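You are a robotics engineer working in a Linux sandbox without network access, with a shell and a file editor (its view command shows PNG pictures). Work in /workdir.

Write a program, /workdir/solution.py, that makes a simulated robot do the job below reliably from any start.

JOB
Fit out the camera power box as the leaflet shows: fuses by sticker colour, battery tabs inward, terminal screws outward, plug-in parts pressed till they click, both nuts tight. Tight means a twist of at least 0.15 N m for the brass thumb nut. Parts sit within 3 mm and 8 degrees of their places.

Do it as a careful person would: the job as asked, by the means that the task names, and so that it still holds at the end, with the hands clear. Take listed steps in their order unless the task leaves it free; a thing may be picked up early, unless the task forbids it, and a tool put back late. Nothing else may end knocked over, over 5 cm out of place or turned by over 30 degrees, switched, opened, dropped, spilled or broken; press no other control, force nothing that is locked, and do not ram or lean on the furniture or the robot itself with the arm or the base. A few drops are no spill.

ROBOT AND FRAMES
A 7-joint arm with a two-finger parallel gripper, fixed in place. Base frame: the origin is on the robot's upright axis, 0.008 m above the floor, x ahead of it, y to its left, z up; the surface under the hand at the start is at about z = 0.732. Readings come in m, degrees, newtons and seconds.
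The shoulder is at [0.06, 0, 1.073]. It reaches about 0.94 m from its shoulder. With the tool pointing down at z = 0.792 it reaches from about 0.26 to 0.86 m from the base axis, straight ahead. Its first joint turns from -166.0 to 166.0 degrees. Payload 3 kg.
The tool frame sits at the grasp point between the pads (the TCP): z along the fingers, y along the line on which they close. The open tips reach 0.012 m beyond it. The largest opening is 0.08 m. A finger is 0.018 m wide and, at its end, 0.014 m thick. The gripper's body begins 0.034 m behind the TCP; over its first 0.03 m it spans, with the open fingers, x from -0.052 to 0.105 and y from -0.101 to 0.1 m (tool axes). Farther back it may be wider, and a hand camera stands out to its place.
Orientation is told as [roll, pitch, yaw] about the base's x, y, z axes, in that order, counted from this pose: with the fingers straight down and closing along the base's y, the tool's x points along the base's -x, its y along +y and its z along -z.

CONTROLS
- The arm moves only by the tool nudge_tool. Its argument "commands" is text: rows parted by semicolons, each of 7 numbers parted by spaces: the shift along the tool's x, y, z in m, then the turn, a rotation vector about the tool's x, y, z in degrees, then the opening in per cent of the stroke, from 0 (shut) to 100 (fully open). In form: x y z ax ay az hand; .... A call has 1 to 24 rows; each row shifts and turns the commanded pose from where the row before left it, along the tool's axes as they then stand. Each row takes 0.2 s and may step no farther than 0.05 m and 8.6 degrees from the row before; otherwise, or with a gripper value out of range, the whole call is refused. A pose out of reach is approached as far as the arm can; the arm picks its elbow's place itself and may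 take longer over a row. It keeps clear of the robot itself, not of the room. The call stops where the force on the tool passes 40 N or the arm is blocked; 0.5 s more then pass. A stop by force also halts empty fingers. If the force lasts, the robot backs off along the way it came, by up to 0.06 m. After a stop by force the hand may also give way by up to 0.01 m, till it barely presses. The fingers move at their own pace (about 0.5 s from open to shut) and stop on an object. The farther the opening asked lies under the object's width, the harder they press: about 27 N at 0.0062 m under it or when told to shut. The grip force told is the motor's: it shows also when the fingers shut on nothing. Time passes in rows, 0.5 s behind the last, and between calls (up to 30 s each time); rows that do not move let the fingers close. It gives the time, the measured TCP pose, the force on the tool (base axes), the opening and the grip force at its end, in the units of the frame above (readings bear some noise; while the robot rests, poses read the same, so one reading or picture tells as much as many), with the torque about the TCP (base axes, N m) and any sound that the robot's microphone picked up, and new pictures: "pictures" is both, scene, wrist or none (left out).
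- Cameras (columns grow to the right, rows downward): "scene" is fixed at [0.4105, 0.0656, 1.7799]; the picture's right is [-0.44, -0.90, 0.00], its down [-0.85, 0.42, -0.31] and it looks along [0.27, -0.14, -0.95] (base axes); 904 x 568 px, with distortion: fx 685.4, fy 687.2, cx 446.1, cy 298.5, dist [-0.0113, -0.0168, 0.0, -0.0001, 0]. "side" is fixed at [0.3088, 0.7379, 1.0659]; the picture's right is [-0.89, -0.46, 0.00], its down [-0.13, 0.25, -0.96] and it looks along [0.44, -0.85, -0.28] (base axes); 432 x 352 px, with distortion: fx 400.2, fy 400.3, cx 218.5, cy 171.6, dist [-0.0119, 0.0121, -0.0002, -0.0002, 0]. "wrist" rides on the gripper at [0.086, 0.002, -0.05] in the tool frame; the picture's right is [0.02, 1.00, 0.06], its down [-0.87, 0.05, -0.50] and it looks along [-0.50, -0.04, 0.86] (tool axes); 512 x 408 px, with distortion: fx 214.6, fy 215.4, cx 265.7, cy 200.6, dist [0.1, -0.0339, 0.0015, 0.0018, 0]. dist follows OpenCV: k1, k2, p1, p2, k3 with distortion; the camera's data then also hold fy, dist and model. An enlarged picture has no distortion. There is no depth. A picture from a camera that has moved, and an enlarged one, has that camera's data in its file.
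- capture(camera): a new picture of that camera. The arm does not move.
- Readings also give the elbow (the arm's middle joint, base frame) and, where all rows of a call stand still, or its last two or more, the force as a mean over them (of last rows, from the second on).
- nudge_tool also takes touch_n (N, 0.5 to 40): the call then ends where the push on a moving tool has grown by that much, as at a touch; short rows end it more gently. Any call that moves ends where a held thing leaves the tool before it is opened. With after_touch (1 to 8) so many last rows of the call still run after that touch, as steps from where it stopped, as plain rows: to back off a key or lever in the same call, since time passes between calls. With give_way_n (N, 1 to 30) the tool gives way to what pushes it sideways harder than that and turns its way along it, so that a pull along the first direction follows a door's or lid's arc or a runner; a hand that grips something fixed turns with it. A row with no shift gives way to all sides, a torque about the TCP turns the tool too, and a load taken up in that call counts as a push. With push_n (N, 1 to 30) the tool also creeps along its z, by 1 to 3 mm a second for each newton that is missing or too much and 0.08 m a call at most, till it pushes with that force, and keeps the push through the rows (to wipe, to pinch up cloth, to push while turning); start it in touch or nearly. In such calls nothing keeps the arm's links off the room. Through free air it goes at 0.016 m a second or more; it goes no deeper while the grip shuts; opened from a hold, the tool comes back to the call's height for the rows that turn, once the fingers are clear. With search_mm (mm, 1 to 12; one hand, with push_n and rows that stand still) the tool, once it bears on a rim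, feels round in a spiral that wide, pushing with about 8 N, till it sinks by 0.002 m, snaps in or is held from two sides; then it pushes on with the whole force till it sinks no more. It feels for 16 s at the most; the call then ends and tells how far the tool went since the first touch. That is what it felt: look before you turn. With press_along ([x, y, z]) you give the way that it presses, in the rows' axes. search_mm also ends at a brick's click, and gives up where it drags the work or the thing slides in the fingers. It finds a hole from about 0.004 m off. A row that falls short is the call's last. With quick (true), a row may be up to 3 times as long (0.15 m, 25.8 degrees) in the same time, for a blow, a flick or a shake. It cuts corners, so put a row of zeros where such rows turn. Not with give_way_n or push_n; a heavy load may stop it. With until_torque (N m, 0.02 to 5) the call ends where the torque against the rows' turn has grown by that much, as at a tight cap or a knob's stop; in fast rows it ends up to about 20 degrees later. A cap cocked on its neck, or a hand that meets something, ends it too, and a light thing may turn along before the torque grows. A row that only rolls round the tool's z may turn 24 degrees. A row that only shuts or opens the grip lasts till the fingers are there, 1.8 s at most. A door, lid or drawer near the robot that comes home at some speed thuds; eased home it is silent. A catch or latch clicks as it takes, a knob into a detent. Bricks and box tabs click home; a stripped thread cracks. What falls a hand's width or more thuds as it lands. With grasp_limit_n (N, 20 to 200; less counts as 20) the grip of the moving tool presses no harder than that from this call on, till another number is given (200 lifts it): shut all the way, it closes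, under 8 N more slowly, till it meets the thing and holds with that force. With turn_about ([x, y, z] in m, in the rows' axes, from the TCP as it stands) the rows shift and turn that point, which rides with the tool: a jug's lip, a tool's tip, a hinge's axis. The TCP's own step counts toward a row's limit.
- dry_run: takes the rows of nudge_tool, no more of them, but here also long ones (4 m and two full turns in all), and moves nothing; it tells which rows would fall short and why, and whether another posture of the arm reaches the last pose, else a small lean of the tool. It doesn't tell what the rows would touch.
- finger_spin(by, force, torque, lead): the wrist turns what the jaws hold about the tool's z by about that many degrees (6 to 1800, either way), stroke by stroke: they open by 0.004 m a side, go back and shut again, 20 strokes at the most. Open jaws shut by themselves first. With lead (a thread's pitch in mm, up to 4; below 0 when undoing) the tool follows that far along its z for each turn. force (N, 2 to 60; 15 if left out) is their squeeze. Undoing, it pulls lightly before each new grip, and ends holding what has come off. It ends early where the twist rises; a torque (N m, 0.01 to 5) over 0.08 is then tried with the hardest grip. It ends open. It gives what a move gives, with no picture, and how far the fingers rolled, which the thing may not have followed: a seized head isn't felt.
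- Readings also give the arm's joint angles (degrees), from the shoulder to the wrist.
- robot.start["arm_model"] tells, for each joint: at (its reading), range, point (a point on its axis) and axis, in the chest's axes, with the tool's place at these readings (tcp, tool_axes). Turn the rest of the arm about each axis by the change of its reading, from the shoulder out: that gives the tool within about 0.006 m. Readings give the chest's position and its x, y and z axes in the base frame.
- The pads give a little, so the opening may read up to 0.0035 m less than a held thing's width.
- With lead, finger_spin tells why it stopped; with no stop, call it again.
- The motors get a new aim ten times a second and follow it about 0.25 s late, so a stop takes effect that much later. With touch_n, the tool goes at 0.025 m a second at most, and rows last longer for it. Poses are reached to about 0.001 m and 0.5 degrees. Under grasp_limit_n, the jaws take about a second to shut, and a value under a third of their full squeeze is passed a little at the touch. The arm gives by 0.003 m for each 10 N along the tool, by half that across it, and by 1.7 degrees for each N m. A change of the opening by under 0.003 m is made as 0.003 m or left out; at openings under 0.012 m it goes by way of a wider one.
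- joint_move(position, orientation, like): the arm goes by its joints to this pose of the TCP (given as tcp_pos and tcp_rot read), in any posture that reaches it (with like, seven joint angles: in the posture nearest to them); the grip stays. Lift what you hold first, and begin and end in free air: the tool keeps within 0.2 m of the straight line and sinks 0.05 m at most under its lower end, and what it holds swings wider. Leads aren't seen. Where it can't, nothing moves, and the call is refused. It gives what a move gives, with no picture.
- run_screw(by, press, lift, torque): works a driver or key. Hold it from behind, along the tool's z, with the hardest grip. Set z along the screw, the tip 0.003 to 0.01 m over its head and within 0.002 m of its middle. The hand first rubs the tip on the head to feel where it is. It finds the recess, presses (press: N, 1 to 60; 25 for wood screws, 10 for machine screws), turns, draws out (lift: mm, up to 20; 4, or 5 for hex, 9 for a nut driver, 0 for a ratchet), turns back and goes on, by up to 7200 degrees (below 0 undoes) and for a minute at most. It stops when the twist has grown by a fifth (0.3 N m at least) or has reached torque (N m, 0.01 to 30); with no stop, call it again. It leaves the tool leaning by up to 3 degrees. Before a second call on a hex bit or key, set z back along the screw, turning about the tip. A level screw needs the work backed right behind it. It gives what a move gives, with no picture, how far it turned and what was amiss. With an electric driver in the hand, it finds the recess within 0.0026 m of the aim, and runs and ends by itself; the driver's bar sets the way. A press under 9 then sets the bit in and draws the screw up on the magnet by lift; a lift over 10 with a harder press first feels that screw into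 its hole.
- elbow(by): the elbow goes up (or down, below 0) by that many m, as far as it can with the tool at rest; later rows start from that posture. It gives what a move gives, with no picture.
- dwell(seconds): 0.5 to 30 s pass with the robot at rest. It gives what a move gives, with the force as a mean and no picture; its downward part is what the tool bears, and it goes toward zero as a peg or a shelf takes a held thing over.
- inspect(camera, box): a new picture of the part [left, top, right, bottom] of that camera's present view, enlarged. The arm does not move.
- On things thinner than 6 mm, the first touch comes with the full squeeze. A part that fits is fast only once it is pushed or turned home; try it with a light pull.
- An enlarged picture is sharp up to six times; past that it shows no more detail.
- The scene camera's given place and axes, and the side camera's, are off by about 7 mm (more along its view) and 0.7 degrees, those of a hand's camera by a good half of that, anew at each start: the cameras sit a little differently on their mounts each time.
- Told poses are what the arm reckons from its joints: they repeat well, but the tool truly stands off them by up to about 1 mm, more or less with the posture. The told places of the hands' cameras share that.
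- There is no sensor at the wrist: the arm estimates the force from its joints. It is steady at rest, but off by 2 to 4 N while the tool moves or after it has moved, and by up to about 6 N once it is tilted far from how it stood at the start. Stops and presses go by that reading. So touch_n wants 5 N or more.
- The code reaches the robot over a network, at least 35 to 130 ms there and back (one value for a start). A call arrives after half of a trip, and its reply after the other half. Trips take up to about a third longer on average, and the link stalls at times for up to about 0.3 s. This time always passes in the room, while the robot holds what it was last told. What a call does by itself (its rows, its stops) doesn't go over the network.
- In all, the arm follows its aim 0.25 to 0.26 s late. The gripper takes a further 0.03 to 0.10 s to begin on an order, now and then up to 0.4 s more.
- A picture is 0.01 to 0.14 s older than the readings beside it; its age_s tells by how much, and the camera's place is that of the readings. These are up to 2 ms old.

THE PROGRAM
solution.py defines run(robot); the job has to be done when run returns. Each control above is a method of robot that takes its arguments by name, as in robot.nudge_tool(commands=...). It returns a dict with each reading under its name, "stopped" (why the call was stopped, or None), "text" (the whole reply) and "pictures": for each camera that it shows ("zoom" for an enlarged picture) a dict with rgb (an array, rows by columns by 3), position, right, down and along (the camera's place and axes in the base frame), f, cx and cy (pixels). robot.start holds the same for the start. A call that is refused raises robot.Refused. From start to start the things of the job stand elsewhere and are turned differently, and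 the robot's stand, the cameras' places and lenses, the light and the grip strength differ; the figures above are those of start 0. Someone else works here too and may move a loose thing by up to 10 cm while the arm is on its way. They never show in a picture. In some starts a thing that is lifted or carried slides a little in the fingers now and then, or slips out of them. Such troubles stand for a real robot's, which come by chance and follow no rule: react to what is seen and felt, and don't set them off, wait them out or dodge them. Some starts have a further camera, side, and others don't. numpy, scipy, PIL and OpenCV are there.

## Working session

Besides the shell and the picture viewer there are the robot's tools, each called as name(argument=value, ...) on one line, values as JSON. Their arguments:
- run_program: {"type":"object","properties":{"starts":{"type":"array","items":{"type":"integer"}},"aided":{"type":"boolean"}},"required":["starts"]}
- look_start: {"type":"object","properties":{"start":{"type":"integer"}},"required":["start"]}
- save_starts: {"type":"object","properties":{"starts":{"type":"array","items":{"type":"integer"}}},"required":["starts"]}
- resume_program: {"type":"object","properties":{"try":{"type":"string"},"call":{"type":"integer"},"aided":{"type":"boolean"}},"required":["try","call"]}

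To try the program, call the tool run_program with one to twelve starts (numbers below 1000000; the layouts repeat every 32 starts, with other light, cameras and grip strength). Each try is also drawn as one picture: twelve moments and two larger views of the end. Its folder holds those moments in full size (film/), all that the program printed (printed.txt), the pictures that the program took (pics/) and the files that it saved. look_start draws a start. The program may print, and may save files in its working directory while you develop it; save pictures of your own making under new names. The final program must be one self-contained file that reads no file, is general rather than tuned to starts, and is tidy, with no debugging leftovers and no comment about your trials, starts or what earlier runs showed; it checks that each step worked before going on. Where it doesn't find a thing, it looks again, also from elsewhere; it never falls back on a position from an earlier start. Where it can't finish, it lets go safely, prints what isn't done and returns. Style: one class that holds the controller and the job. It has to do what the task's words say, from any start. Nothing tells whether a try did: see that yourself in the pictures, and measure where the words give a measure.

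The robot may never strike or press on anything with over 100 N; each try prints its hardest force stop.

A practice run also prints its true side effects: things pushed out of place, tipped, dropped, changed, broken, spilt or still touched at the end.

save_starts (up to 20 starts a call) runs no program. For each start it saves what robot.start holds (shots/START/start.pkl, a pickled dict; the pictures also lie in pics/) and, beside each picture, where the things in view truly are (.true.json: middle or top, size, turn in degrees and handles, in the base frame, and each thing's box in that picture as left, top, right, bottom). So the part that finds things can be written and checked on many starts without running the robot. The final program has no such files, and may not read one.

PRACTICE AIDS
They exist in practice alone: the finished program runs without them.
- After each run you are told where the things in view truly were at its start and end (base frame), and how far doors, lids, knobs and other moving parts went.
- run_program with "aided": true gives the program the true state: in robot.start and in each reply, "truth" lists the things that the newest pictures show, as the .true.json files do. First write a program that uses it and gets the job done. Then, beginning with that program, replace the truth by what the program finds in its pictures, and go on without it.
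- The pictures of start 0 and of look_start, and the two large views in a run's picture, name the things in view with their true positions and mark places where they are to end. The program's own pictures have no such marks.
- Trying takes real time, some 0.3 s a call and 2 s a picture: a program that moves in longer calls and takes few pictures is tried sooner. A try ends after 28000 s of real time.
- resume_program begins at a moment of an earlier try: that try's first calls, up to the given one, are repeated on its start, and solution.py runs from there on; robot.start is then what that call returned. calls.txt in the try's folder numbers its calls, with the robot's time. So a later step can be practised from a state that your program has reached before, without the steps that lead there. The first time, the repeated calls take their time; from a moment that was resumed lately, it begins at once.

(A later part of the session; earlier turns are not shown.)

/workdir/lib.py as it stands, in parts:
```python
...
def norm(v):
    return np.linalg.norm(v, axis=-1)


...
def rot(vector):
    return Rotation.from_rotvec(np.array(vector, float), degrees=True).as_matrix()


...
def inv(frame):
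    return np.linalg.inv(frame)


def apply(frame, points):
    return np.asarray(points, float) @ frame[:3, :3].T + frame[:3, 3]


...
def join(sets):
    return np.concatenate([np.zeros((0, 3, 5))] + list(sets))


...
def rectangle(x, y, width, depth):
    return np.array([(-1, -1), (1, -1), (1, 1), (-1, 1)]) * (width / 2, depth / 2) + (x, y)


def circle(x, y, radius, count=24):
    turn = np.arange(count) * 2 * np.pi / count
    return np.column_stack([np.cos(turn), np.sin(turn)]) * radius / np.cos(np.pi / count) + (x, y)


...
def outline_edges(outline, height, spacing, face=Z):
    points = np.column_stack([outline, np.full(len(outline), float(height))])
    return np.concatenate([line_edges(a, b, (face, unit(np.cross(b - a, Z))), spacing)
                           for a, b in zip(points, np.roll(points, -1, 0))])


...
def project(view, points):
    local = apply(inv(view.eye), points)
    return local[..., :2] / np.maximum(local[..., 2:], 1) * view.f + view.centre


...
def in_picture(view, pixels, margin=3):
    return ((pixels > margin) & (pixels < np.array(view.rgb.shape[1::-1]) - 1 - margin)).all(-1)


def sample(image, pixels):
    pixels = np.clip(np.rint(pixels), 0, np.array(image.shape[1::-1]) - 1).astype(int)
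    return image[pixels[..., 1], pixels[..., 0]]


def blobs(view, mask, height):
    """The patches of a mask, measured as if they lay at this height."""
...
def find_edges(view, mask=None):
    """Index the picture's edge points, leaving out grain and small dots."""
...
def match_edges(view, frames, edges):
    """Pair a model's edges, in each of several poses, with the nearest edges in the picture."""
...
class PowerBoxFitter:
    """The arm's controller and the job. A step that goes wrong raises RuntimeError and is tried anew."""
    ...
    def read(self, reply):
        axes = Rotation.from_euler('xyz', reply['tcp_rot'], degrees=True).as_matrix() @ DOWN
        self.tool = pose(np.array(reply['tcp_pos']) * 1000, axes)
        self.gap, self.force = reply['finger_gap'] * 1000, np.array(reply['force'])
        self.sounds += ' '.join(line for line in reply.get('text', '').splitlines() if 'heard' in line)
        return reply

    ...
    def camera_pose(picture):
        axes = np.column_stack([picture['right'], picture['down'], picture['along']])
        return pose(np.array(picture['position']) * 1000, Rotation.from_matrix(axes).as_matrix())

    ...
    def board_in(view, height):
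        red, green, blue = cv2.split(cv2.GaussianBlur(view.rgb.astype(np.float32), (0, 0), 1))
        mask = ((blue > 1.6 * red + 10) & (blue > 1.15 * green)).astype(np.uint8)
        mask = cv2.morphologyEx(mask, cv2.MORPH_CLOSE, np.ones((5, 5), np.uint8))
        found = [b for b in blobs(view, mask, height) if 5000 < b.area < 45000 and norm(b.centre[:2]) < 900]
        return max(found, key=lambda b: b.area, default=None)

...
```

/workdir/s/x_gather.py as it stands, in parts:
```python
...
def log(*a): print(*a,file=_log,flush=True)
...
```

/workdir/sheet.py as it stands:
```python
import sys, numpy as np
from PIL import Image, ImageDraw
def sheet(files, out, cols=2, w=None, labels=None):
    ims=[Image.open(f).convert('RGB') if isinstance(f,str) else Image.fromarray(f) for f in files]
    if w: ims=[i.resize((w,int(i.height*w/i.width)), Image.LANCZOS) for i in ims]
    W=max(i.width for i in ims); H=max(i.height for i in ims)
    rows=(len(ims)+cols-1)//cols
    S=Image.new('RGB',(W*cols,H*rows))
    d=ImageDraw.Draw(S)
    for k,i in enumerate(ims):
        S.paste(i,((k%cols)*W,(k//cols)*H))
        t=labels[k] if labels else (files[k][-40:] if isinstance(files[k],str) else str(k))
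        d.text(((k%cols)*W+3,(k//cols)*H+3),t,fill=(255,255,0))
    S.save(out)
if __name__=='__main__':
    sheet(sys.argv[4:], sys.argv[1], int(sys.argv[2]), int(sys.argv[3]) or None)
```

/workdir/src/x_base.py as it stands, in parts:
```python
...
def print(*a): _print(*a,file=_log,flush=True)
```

View /workdir/v/a.png

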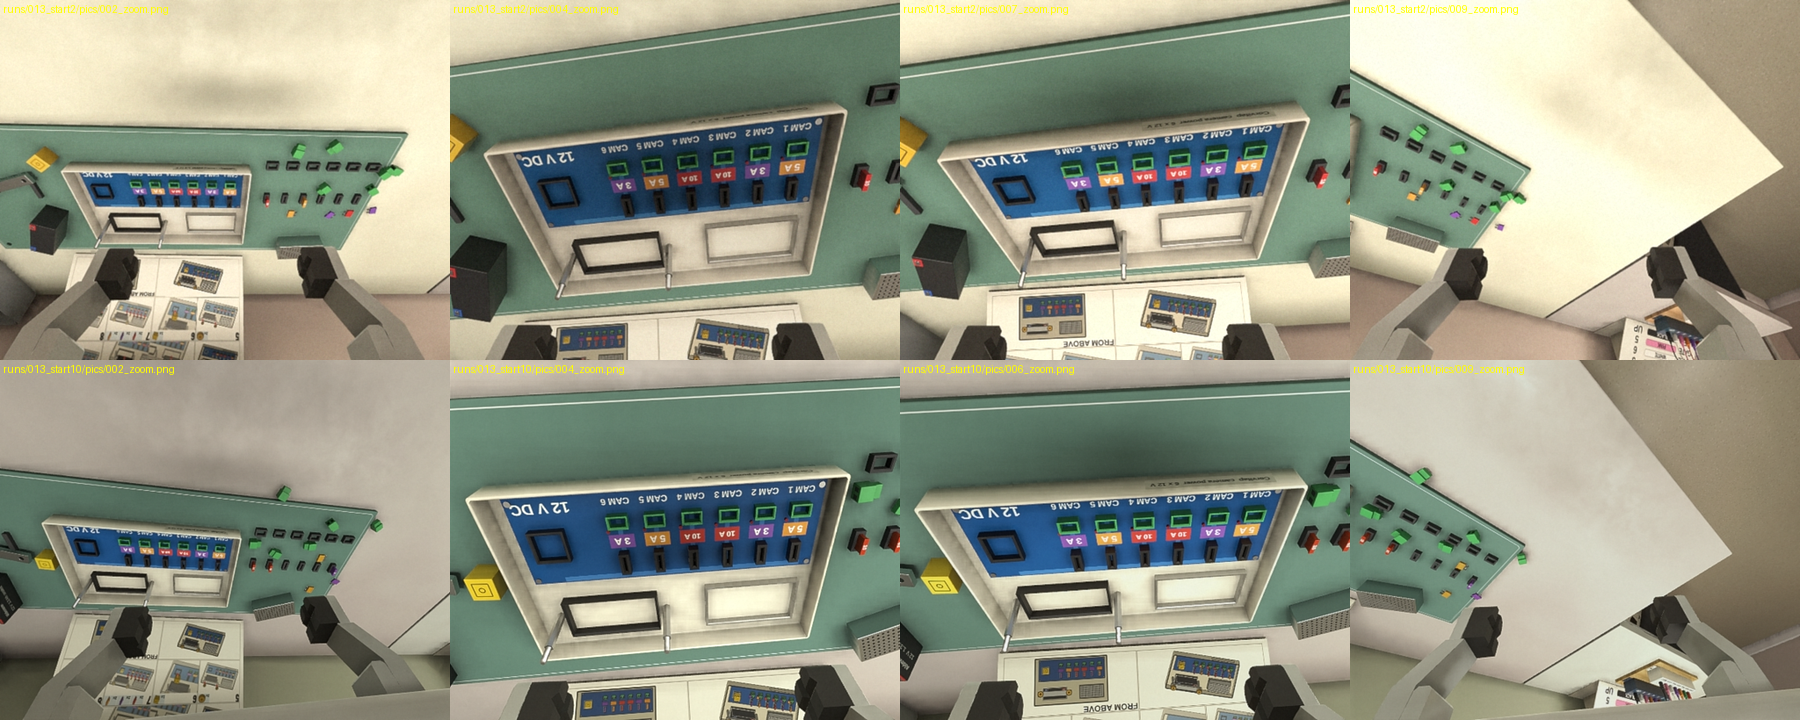

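View /workdir/v/b.png

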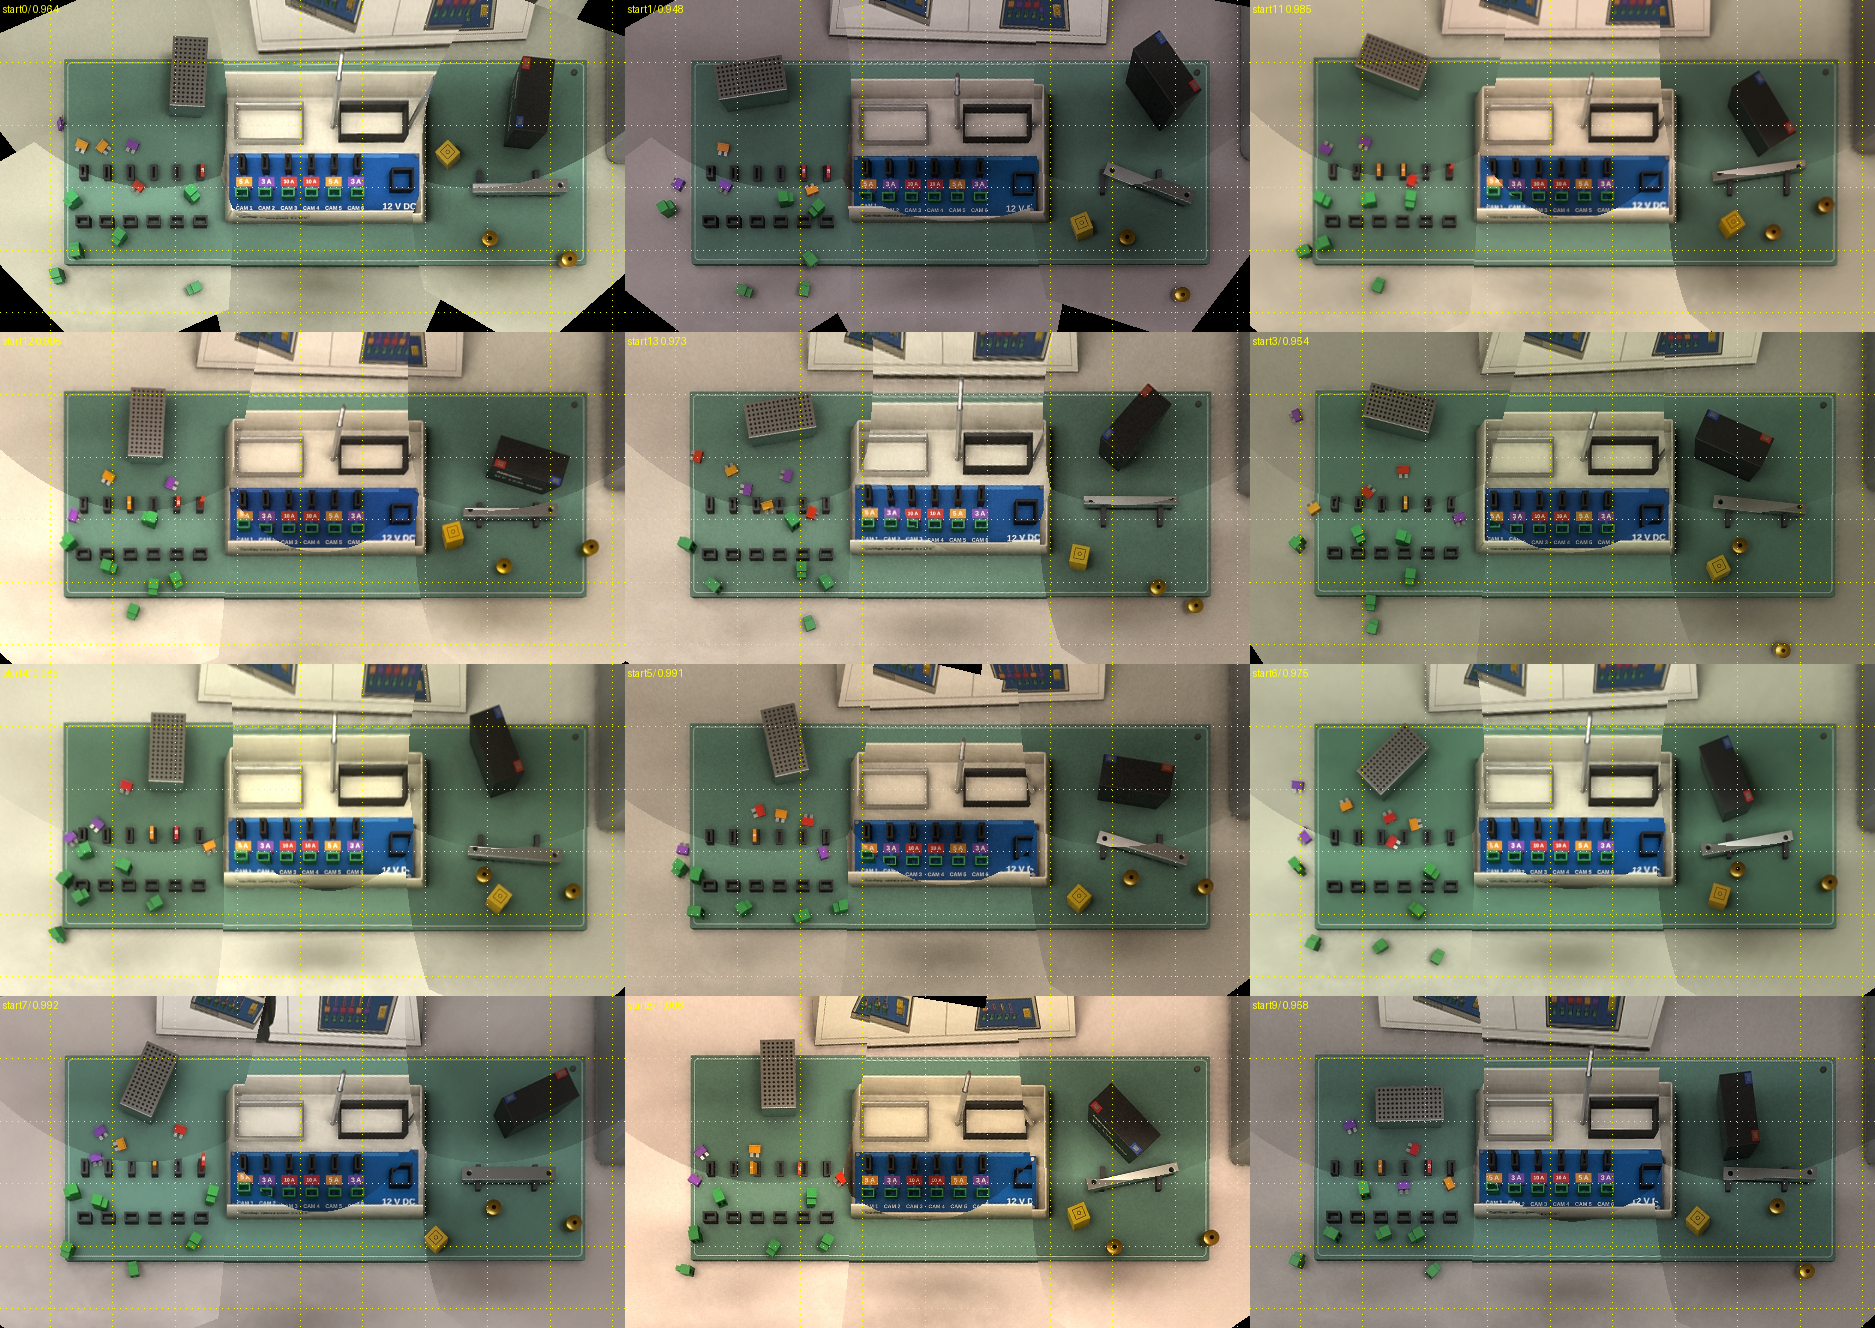

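```bash
cd /workdir; for s in 7 12; do grep -n -i -E "stop|force" runs/013_start$s/calls.txt | cut -c1-260 | tail -4; tail -14 runs/013_start$s/calls.txt | cut -c1-110 | head -5; done; cat runs/013_start2/pics/004_zoom.json; cat > dev.py <<'EOF'
import pickle,glob,json,time,sys,os
from PIL import Image
from sheet import sheet
src=''.join(open(f).read() for f in sorted(glob.glob('/workdir/s/[0-9]*.py')))
open('/workdir/lib.py','w').write(src)
from lib import *
np.set_printoptions(precision=2, suppress=True, linewidth=200)
def load(png,me=np.eye(4)):
    c=json.load(open(png[:-3]+'json')); told=PowerBoxFitter.camera_pose(c)
    return Record(rgb=np.array(Image.open(png).convert('RGB')),f=c['f'],centre=np.array([c['cx'],c['cy']]),told=told,eye=told@me,fingers=join([]))
def data():
    for f in sorted(glob.glob('/workdir/runs/*/data.pkl')):
        D=pickle.load(open(f,'rb')); D['n']=int(f.split('start')[1].split('/')[0]); yield D
def job(D=None):
    j=PowerBoxFitter(Record(start=pickle.load(open('/workdir/shots/0/start.pkl','rb'))))
    if D: j.box,j.scale,j.mount_error,j.mount=D['box'],D['scale'],D['me'],D['mount']
    return j
def dots(v,P,k=2,im=None,col=(255,0,255),r=1):
    if im is None: im=cv2.resize(v.rgb,None,fx=k,fy=k,interpolation=cv2.INTER_CUBIC)
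    for u in ((project(v,P)+0.5)*k-0.5)*16:
        if np.abs(u).max()<1e6: cv2.circle(im,tuple(u.astype(int)),int(r*16),col,-1,cv2.LINE_AA,4)
    return im
EOF
python - <<'EOF'
from dev import *
for s in (2,10):
    v=load(f'runs/013_start{s}/pics/004_zoom.png'); b=PowerBoxFitter.board_in(v,760.)
    red, green, blue = cv2.split(cv2.GaussianBlur(v.rgb.astype(np.float32), (0, 0), 0.7))
    mask = (red > 1.35 * np.minimum(green, blue) + 8) & (red > green)
    print(b.area,b.sides)
    for x in blobs(v,mask,760.):
        if x.area>60: print(x.centre,round(x.area),np.array(x.sides),round(cv2.pointPolygonTest(b.hull,tuple(x.centre[:2]),True)),sample(v.rgb,project(v,x.centre+(3,8,0))))
EOF
```

```text
108 105.0 s nudge_tool
109 106.2 s nudge_tool
110 108.2 s nudge_tool
111 109.2 s dwell
112 110.2 s nudge_tool
110 108.9 s nudge_tool
111 110.1 s nudge_tool
112 112.2 s nudge_tool
113 113.3 s dwell
114 114.0 s nudge_tool
{"position": [0.4929, 0.3167, 1.0156], "right": [-0.6032, 0.7976, 0.0031], "down": [0.6259, 0.4709, 0.6217], "along": [0.4944, 0.3769, -0.7833], "f": 345.9, "cx": 258.2, "cy": 266.2, "age_s": 0.048}21562.299360496458 [81.82936096191406, 265.9432067871094]
[835.96 614.2  760.  ] 110 [ 9.82 13.38] -278 [172 141  90]
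[912.66 429.34 760.  ] 118 [ 7.7  17.82] -214 [60 67 80]
[779.01 584.55 760.  ] 160 [ 8.98 20.31] -217 [128 117  89]
[861.82 262.5  760.  ] 146 [ 7.65 21.97] -152 [49 46 43]
[494.33 596.9  760.  ] 64 [ 4.9  18.87] -95 [116 126  99]
[616.05 386.15 760.  ] 291 [13.54 22.55] 38 [23 29 45]
[594.01 408.05 760.  ] 335 [15.6  23.31] 39 [66 44 61]
[496.41 541.84 760.  ] 225 [12.55 23.53] -50 [189  54  49]
[572.17 430.69 760.  ] 329 [16.68 22.26] 39 [67 47 65]
[528.76 476.53 760.  ] 280 [13.38 22.41] 20 [63 60 70]
[682.04 227.77 760.  ] 585 [21.02 47.01] -48 [71 73 46]
23332.80297682702 [85.83306121826172, 274.6090087890625]
[ 958.08 -189.91  760.  ] 62 [ 7.26 11.  ] -215 [133  72  68]
[ 954.06 -224.59  760.  ] 150 [ 9.53 18.  ] -213 [55 70 95]
[ 963.02 -142.84  760.  ] 63 [ 7.42 10.94] -217 [137 136 122]
[979.85 -14.71 760.  ] 163 [ 9.08 21.18] -228 [ 60  82 110]
[ 735.24 -258.61  760.  ] 1350 [38.45 43.01] -47 [107  89   9]
[ 705.38 -124.59  760.  ] 60 [ 8.77 10.07] 41 [ 97  66 110]
[741.46 113.96 760.  ] 252 [13.46 24.64] -51 [103 131 113]
[743.49 147.55 760.  ] 216 [11.09 27.42] -84 [249 203 183]
[708.08 -85.47 760.  ] 308 [13.97 23.11] 40 [161 110  46]
[708.78 -53.66 760.  ] 354 [17.28 23.21] 41 [157  71  59]
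[710.34 -21.1  760.  ] 354 [17.39 23.45] 41 [172  76  63]
[713.69  43.02 760.  ] 348 [18.14 22.97] 22 [212 155  85]
```

```bash
cd /workdir && python - <<'EOF'
s=open('s/20_box.py').read()
s=s.replace("mask = (red > 1.35 * np.minimum(green, blue) + 8) & (red > green)","mask = (np.maximum(red, blue) > 1.35 * np.minimum(green, blue) + 8) & (red > green)")
open('s/20_box.py','w').write(s)
EOF
cat > f1.py <<'EOF'
from dev import *
DD=list(data())
R={'sticker':([0,0,24.2,14.15,0,34],6,'cal'),'pcb':([36.8,-2.6,289.1,91.7,0,0],1,'cal'),'tsock':([0,-22.5,18.7,12.6,8.7,34],6,'cal'),'fsock':([0,21.5,9.9,23.3,9.7,34],6,'cal'),
'relay':([152,-1.55,32.7,32.7,7.7,0],1,'cal'),'bat':([112,95,103.7,50,2.3,0],1,'cal'),'sup':([-48.1,94.8,107,57,-2.3,0],1,'cal'),'rim':([37,43,320,200,13.8,0],1,'cal'),
'th':([-253,-56.4,21.7,15.6,-5.3,37],6,'h'),'fh':([-252,23.5,10.8,23.8,-5.3,37.5],6,'h'),'mat':([41,40,836,328,-13.8,0],1,'survey')}
V={'cal':[],'h':[],'survey':[]}
for D in DD:
    for k,vs in (('cal',D['cal']),('survey',D['survey']),('h',[v for l in D['looks'] if l['name']=='holders' for v in l['views']])):
        for v in vs: find_edges(v); V[k].append((D,v))
for name,(p,n,k) in R.items():
    p=np.array(p,float); E0=outline_edges(rectangle(0,0,1,1),0,1/(5 if n>1 else 25))
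    def E(p):
        out=[]
        for i in range(n):
            e=E0.copy(); e[:,0]=e[:,0]*(p[2],p[3],0)+(p[0]+(i-(n-1)/2)*p[5],p[1],p[4]); out.append(e)
        return np.concatenate(out)
    for tol in (7,5,3,2.5,2):
        S=[]
        for D,v in V[k]:
            m=match_edges(v,D['box'][None],E(p)*[[D['scale']],[1],[1],[1]]); g=(m.weight[0]>(0 if name in('sticker','pcb','tsock') else 0.41))&(m.distance[0]<tol); S.append((D,v,g,m.target[0,g],m.normal[0,g]))
        def err(p):
            e=E(p)[:,0]; return np.concatenate([np.sum((project(v,apply(D['box'],e[g]*D['scale']))-t)*nn,-1) for D,v,g,t,nn in S])
        p=least_squares(err,p,loss='soft_l1',f_scale=0.5).x
    print(name,p,len(err(p)),np.median(np.abs(err(p))).round(2))
ims=[l['views'][0].rgb for D in DD for l in D['looks'] if l['name']=='nut'][:6]
for nm in ('supply','strap','stand-by'): ims+=[l['views'][1].rgb for D in DD for l in D['looks'] if nm in l['name']][2:8]
sheet(ims,'v/a.png',6,300)
EOF
python f1.py
```

```text
sticker [-0.    0.01 24.26 14.21 -0.02 34.  ] 8812 0.15
pcb [ 36.89  -2.55 289.56  91.93  -0.39   0.  ] 5794 0.22
tsock [ -0.04 -22.48  19.01  12.97   8.72  33.99] 8061 0.21
fsock [-0.   21.63 10.01 23.64  9.39 34.01] 3940 0.21
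relay [ 39.01  -1.63 258.45  32.91   7.62   0.  ] 1709 0.24
bat [111.99  95.53 104.37  50.49   1.62   0.  ] 3095 0.19
sup [-47.94  94.6  106.96  56.25  -2.4    0.  ] 3241 0.22
rim [ 38.44  41.95 316.91 196.75  15.14   0.  ] 3745 0.24
th [-252.67  -56.21   20.79   15.58   -5.32   36.89] 795 0.63
fh [ -5855.52  -1578.64 -10354.01   3228.84     -5.3    -804.65] 0 nan
mat [ 38.98  37.88 828.43 320.11  -7.77   0.  ] 1416 0.49
numpy/_core/fromnumeric.py:3860: RuntimeWarning: Mean of empty slice.
  return _methods._mean(a, axis=axis, dtype=dtype,
numpy/_core/_methods.py:144: RuntimeWarning: invalid value encountered in scalar divide
  ret = ret.dtype.type(ret / rcount)
```

View /workdir/v/a.png

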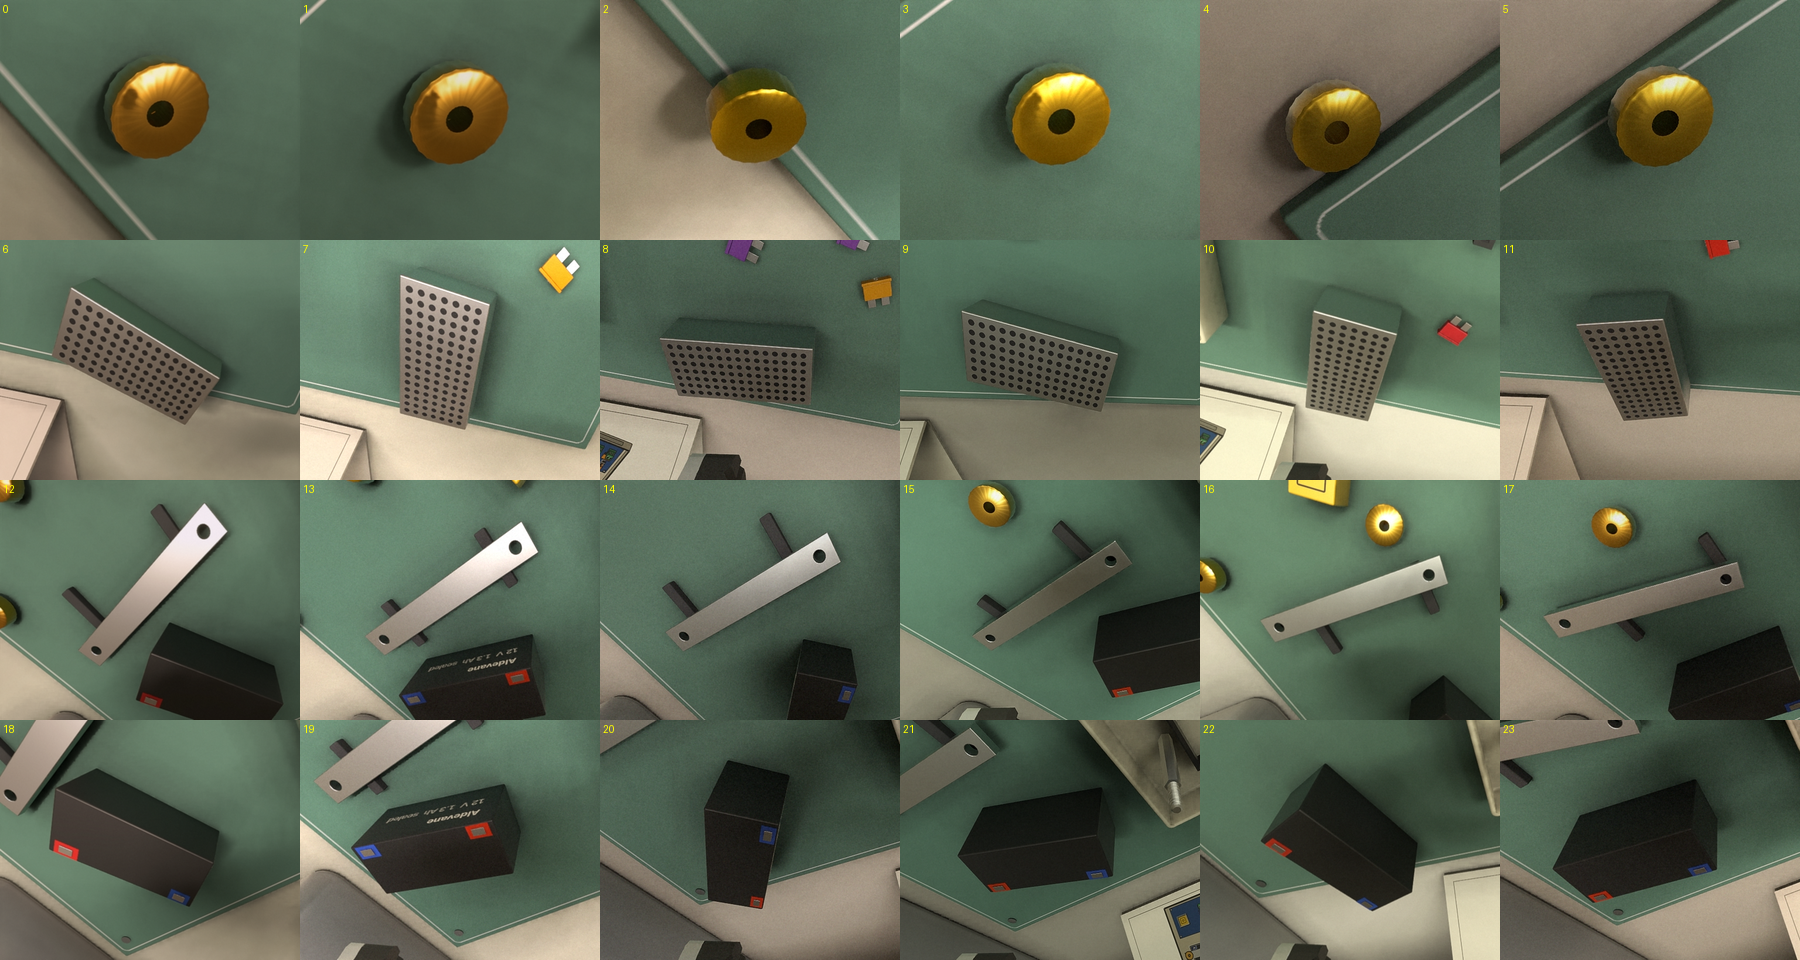

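```bash
cd /workdir && cat > f2.py <<'EOF'
from dev import *
DD=list(data())
P=[apply(inv(D['box']),l['P'])/D['scale'] for D in DD for l in D['looks'] if 'fuse' in l['name'] and l['truth']['tilt']<5]
print(np.array(sorted(P,key=lambda p:p[0])).T.round(1))
def ortho(sel,xr,yr,z,res,g):
    Xg,Yg=np.meshgrid(np.arange(*xr,res),np.arange(yr[1],yr[0],-res)); A=[]
    for D in DD:
        P=apply(D['box'],np.stack([Xg,Yg,0*Xg+z],-1)*D['scale'])
        for v in sel(D):
            uv=project(v,P).astype(np.float32); im=cv2.remap(v.rgb,uv[...,0],uv[...,1],cv2.INTER_LINEAR).astype(np.float32); m=in_picture(v,uv)
            A.append((im*m[...,None],m))
            if len(A)>1: A=[(A[0][0]+A[1][0],A[0][1]*1.0+A[1][1])]
    out=(255*(A[0][0]/np.maximum(A[0][1],1)[...,None]/255)**0.7).astype(np.uint8)
    for t in range(-600,600,g):
        u=int(round((t-xr[0])/res)); w=int(round((yr[1]-t)/res))
        if 0<=u<out.shape[1]: out[::8,u]=255,255,0; cv2.putText(out,str(t),(u+2,12),0,0.4,(255,255,0))
        if 0<=w<out.shape[0]: out[w,::8]=255,255,0; cv2.putText(out,str(t),(2,w-2),0,0.4,(255,255,0))
    return out
a=ortho(lambda D:[v for l in D['looks'] if l['name']=='holders' for v in l['views']],(-400,-100),(-75,45),-5.3,0.2,20)
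b=ortho(lambda D:D['survey'],(-430,620),(-150,330),-13.8,0.7,50)
Image.fromarray(np.vstack([a[:,:1500],b[:,:1500]])).save('v/a.png')
EOF
python f2.py
```

```text
[[-273.1 -272.1 -270.4 -269.5 -236.4 -235.2 -232.7 -232.2 -202.4 -198.6 -197.7 -196.3 -194.9 -161.8 -160.5 -160.  -158.6 -158.3]
 [  24.4   24.5   24.    26.    24.3   25.3   23.6   24.4   22.5   25.2   24.7   25.4   23.1   24.1   24.3   23.9   23.6   23.4]
 [  -3.5   -2.7   -3.2   -3.7   -3.5   -2.8   -3.7   -3.4   -4.2   -2.8   -2.7   -3.7   -2.8   -3.5   -2.7   -3.    -3.7   -2.8]]
```

View /workdir/v/a.png

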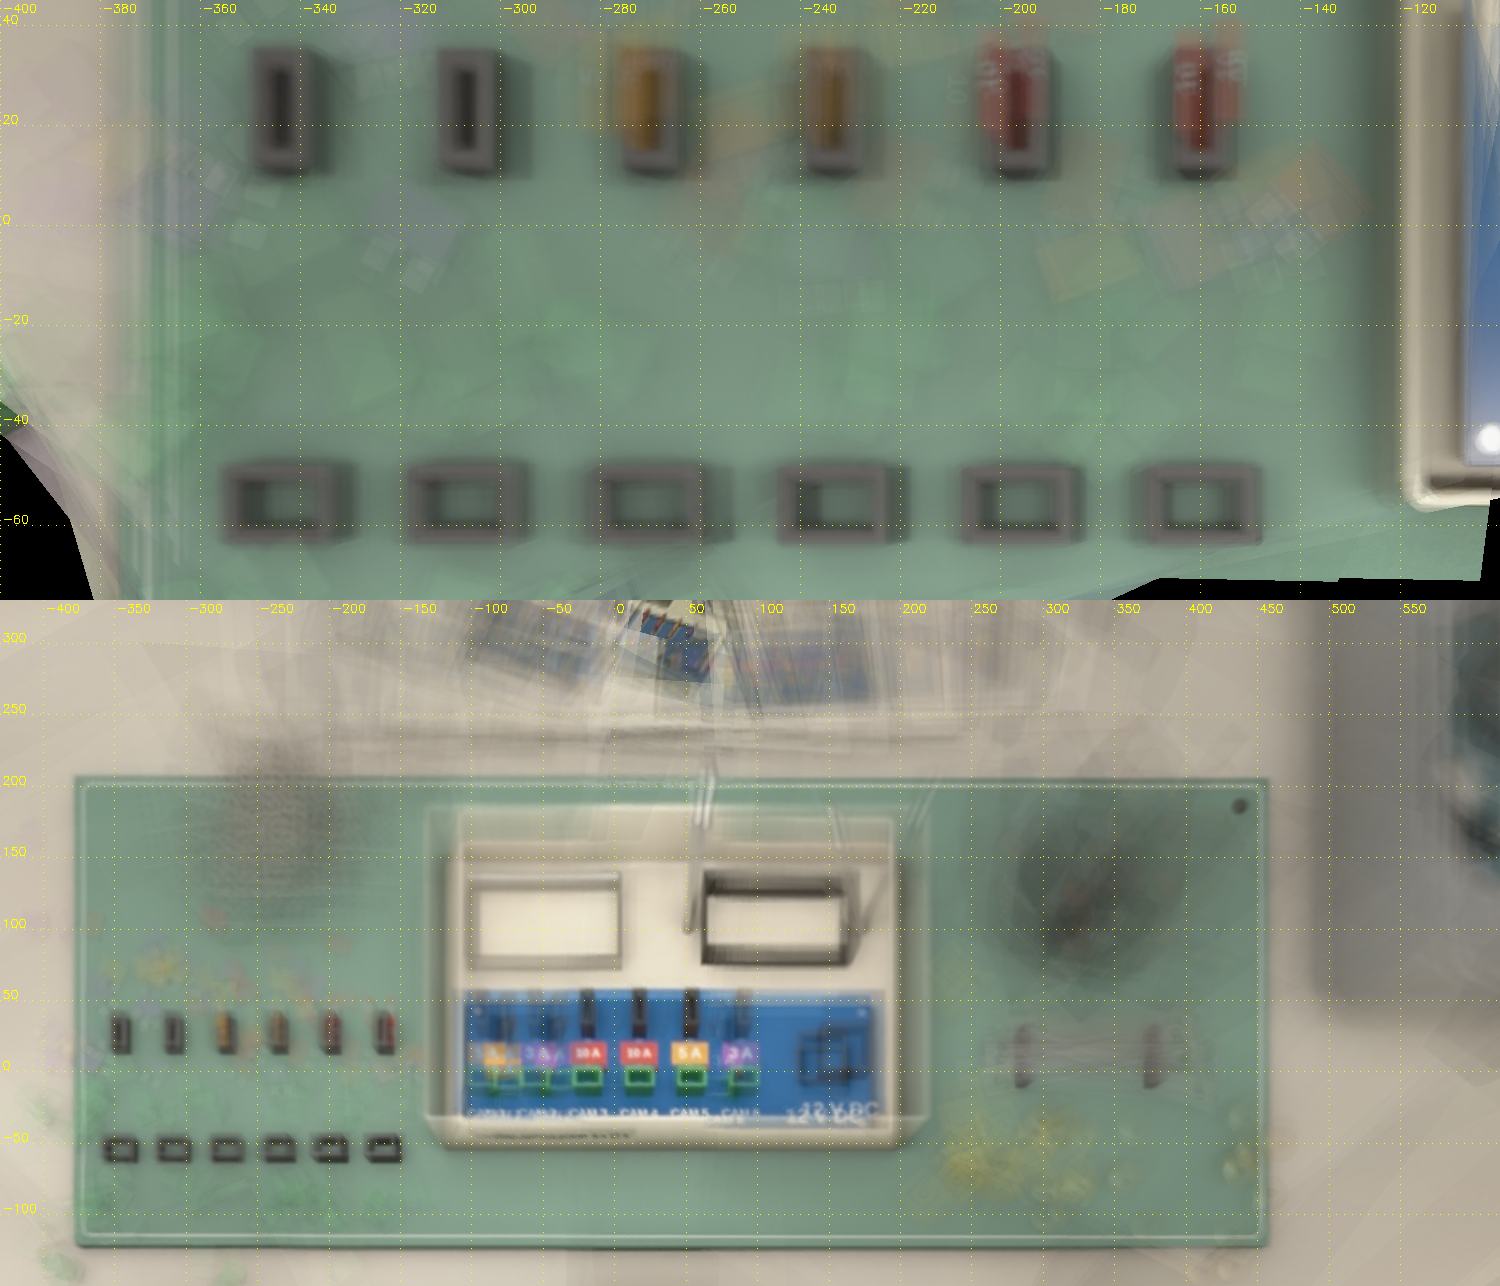

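```bash
cd /workdir && cat > f3.py <<'EOF'
from dev import *
DD={D['n']:D for D in data()}
def line(im,c,A,B,col):
    q=(np.linspace(A,B,30)/1000-c['position'])@np.array([c['right'],c['down'],c['along']]).T
    q=q[(q[:,2]>0.05)&(norm(q[:,:2])<q[:,2])]
    if len(q)<2: return
    uv=cv2.projectPoints(q,np.zeros(3),np.zeros(3),np.array([[c['f'],0,c['cx']],[0,c['fy'],c['cy']],[0,0,1]]),np.array(c['dist'],float))[0][:,0]
    cv2.polylines(im,[uv.astype(np.int32)],False,col,1,cv2.LINE_AA)
ims=[]
for n,cam in ((0,'scene'),(0,'side'),(3,'scene'),(7,'scene'),(7,'side'),(9,'scene')):
    D=DD[n]; S=pickle.load(open(f'shots/{n}/start.pkl','rb'))['pictures']
    if cam not in S: continue
    c=S[cam]; im=c['rgb'].copy(); B=lambda *p: apply(D['box'],np.array(p,float)*D['scale'])
    def poly(P,col):
        for a,b in zip(P,P[1:]): line(im,c,B(*a),B(*b),col)
    poly([(-235,215,-24),(290,215,-24),(290,215+170,-24+245),(-235,215+170,-24+245),(-235,215,-24)],(255,0,255))
    poly([(470,20,-24),(470,20,60),(470,380,60),(470,380,-24),(470,20,-24)],(255,255,0))
    poly([(-700,400,-24),(800,400,-24)],(0,255,255)); poly([(-700,-380,-24),(800,-380,-24)],(0,255,255))
    poly([(-700,200,450),(800,200,450)],(255,0,0))
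    ims.append(im)
sheet(ims,'v/a.png',3,640)
EOF
python f3.py
```

```text
(no output)
```

View /workdir/v/a.png

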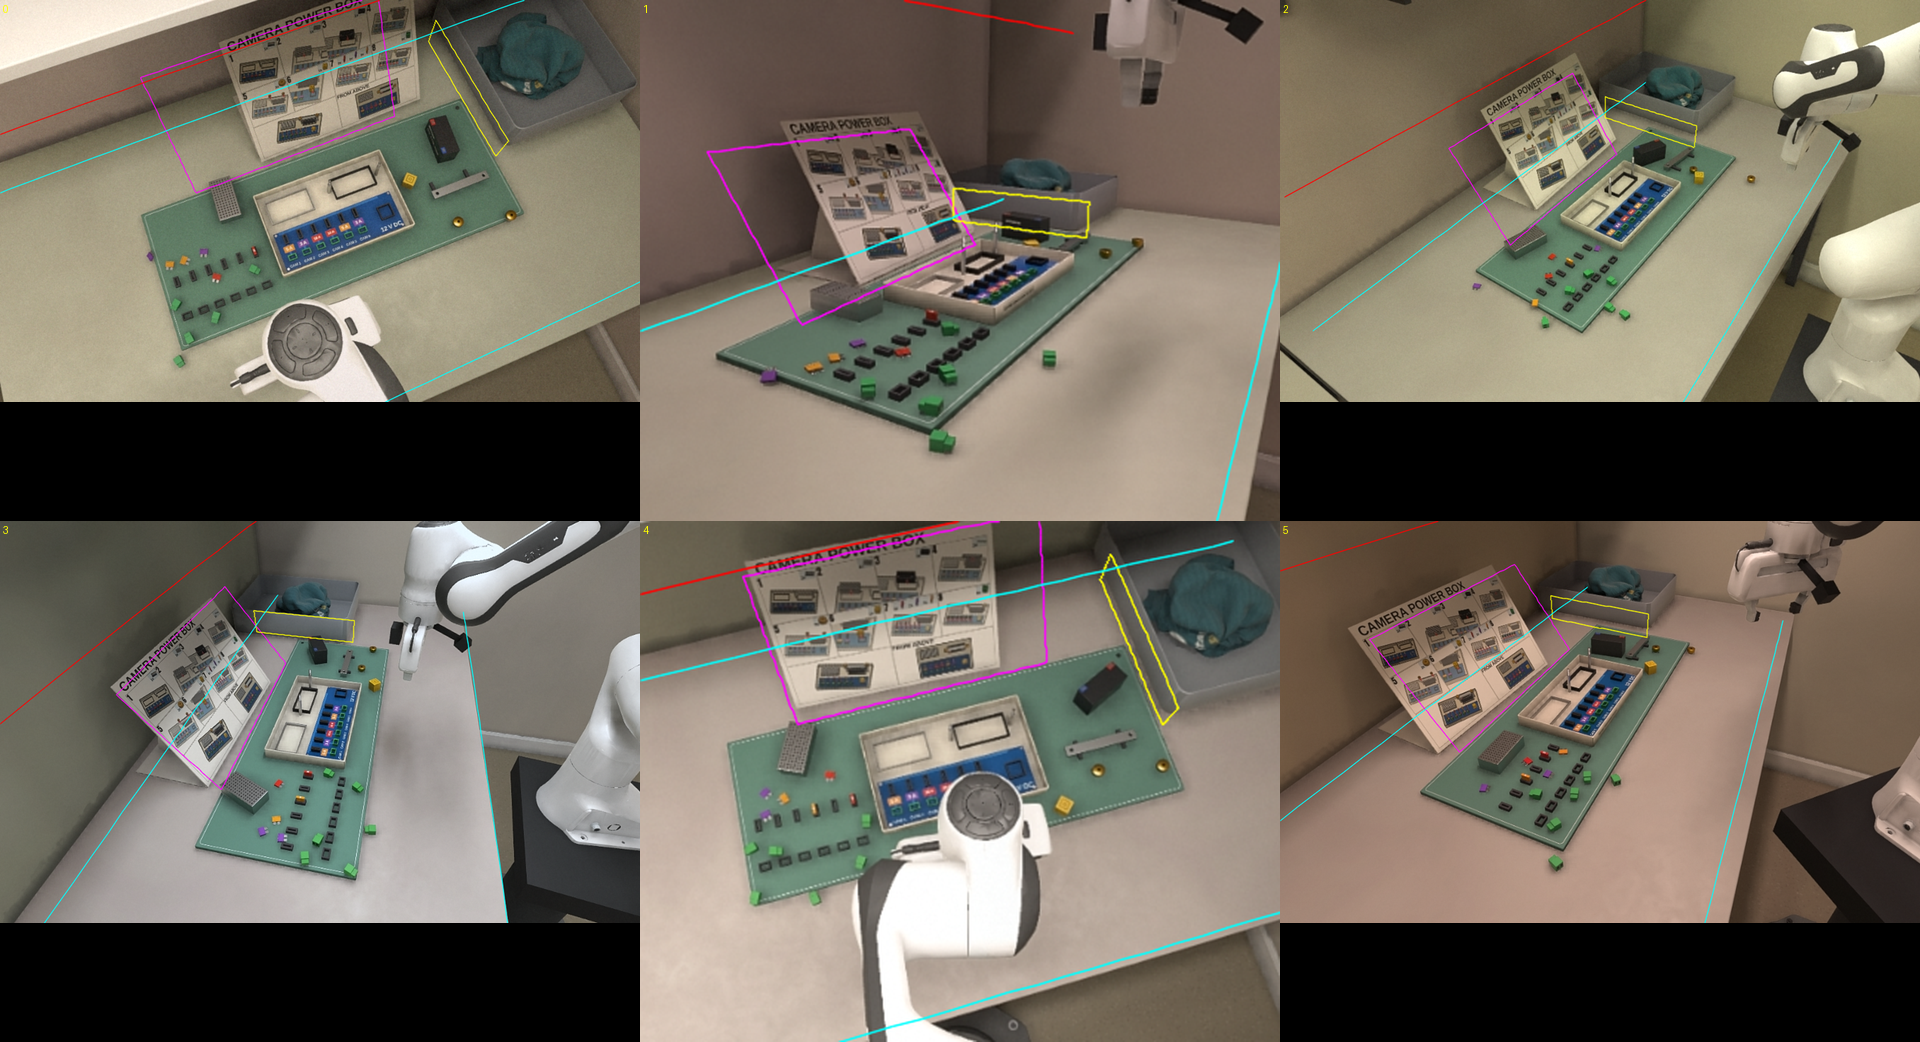

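```bash
cd /workdir && cat > f4.py <<'EOF'
from dev import *
DD=list(data())
cols={'orange':(255,150,0),'red':(255,0,0),'purple':(180,0,255),'terminal':(0,255,0),'relay':(255,255,0),'nut':(150,110,40),'stand-by':(0,0,255),'battery':(255,255,255),'supply':(150,150,255),'mat':(0,150,150),'table':(130,130,130)}
out=[np.zeros((800,900,3),np.uint8) for _ in range(2)]
rng=np.random.default_rng(0)
def lc(v): 
    return np.log(cv2.GaussianBlur(v.rgb.astype(np.float32),(0,0),1)+8)
for D in DD:
    v=D['cal'][0]; ref=np.median(sample(lc(v),project(v,apply(D['box'],np.c_[np.linspace(-100,150,40),np.full(40,-85),np.full(40,-14)]))),0); print(D['n'],ref-ref[1],np.exp(ref))
    S=[]
    for l in D['looks']:
        k=l['name'].split()[0]
        if k not in cols: continue
        for v in l['views']:
            L=lc(v); r={'relay':11,'terminal':4.5,'nut':7,'stand-by':17,'battery':5,'supply':15}.get(k,2)
            P=l['P']+rng.uniform(-r,r,(40,3))*(1,1,k not in('nut','battery','supply'))+Z*{'battery':4,'supply':14}.get(k,0)
            if 'fuse' in l['name']: P+= 4*Z if l['truth']['tilt']<45 else -3*rot(Z*l['truth']['yaw'])@X
            S.append((k,sample(L,project(v,P))))
    for v in D['survey']+D['cal']:
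        for k,y in (('mat',-90),('table',-170)):
            uv=project(v,apply(D['box'],np.c_[np.linspace(-100,180,40),np.full(40,y),np.full(40,-14)])); S.append((k,sample(lc(v),uv[in_picture(v,uv)])))
    for k,c in S:
        for o,cc in zip(out,(c,c-ref+(-0.33,0,-0.18))):
            for a,b in zip(cc[:,0]-cc[:,1],cc[:,2]-cc[:,1]): cv2.circle(o,(int(380+a*280),int(260-b*220)),1,cols[k],-1)
for o in out:
    for t in np.arange(-2.5,2.1,0.5):
        cv2.line(o,(int(380+t*280),0),(int(380+t*280),800),(60,60,60)); cv2.putText(o,str(t),(int(380+t*280),12),0,.4,(255,255,255)); cv2.line(o,(0,int(260-t*220)),(900,int(260-t*220)),(60,60,60)); cv2.putText(o,str(t),(0,int(260-t*220)),0,.4,(255,255,255))
Image.fromarray(np.hstack(out)).save('v/a.png')
EOF
python f4.py
```

```text
0 [-0.25  0.   -0.16] [ 89.84 114.96  97.67]
1 [-0.23  0.   -0.09] [72.54 91.55 83.89]
11 [-0.2   0.   -0.18] [ 91.17 111.68  93.35]
12 [-0.23  0.   -0.17] [104.44 131.86 111.18]
13 [-0.2   0.   -0.16] [ 88.82 108.87  92.52]
3 [-0.27  0.   -0.2 ] [ 83.16 109.27  89.56]
4 [-0.23  0.   -0.22] [ 93.1  117.65  94.31]
5 [-0.22  0.   -0.19] [ 81.4  101.81  84.53]
6 [-0.32  0.   -0.22] [ 81.5  112.45  89.86]
7 [-0.28  0.   -0.12] [ 94.62 125.   111.02]
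8 [-0.18  0.   -0.23] [100.66 121.04  96.27]
9 [-0.26  0.   -0.1 ] [60.51 78.59 71.05]
```

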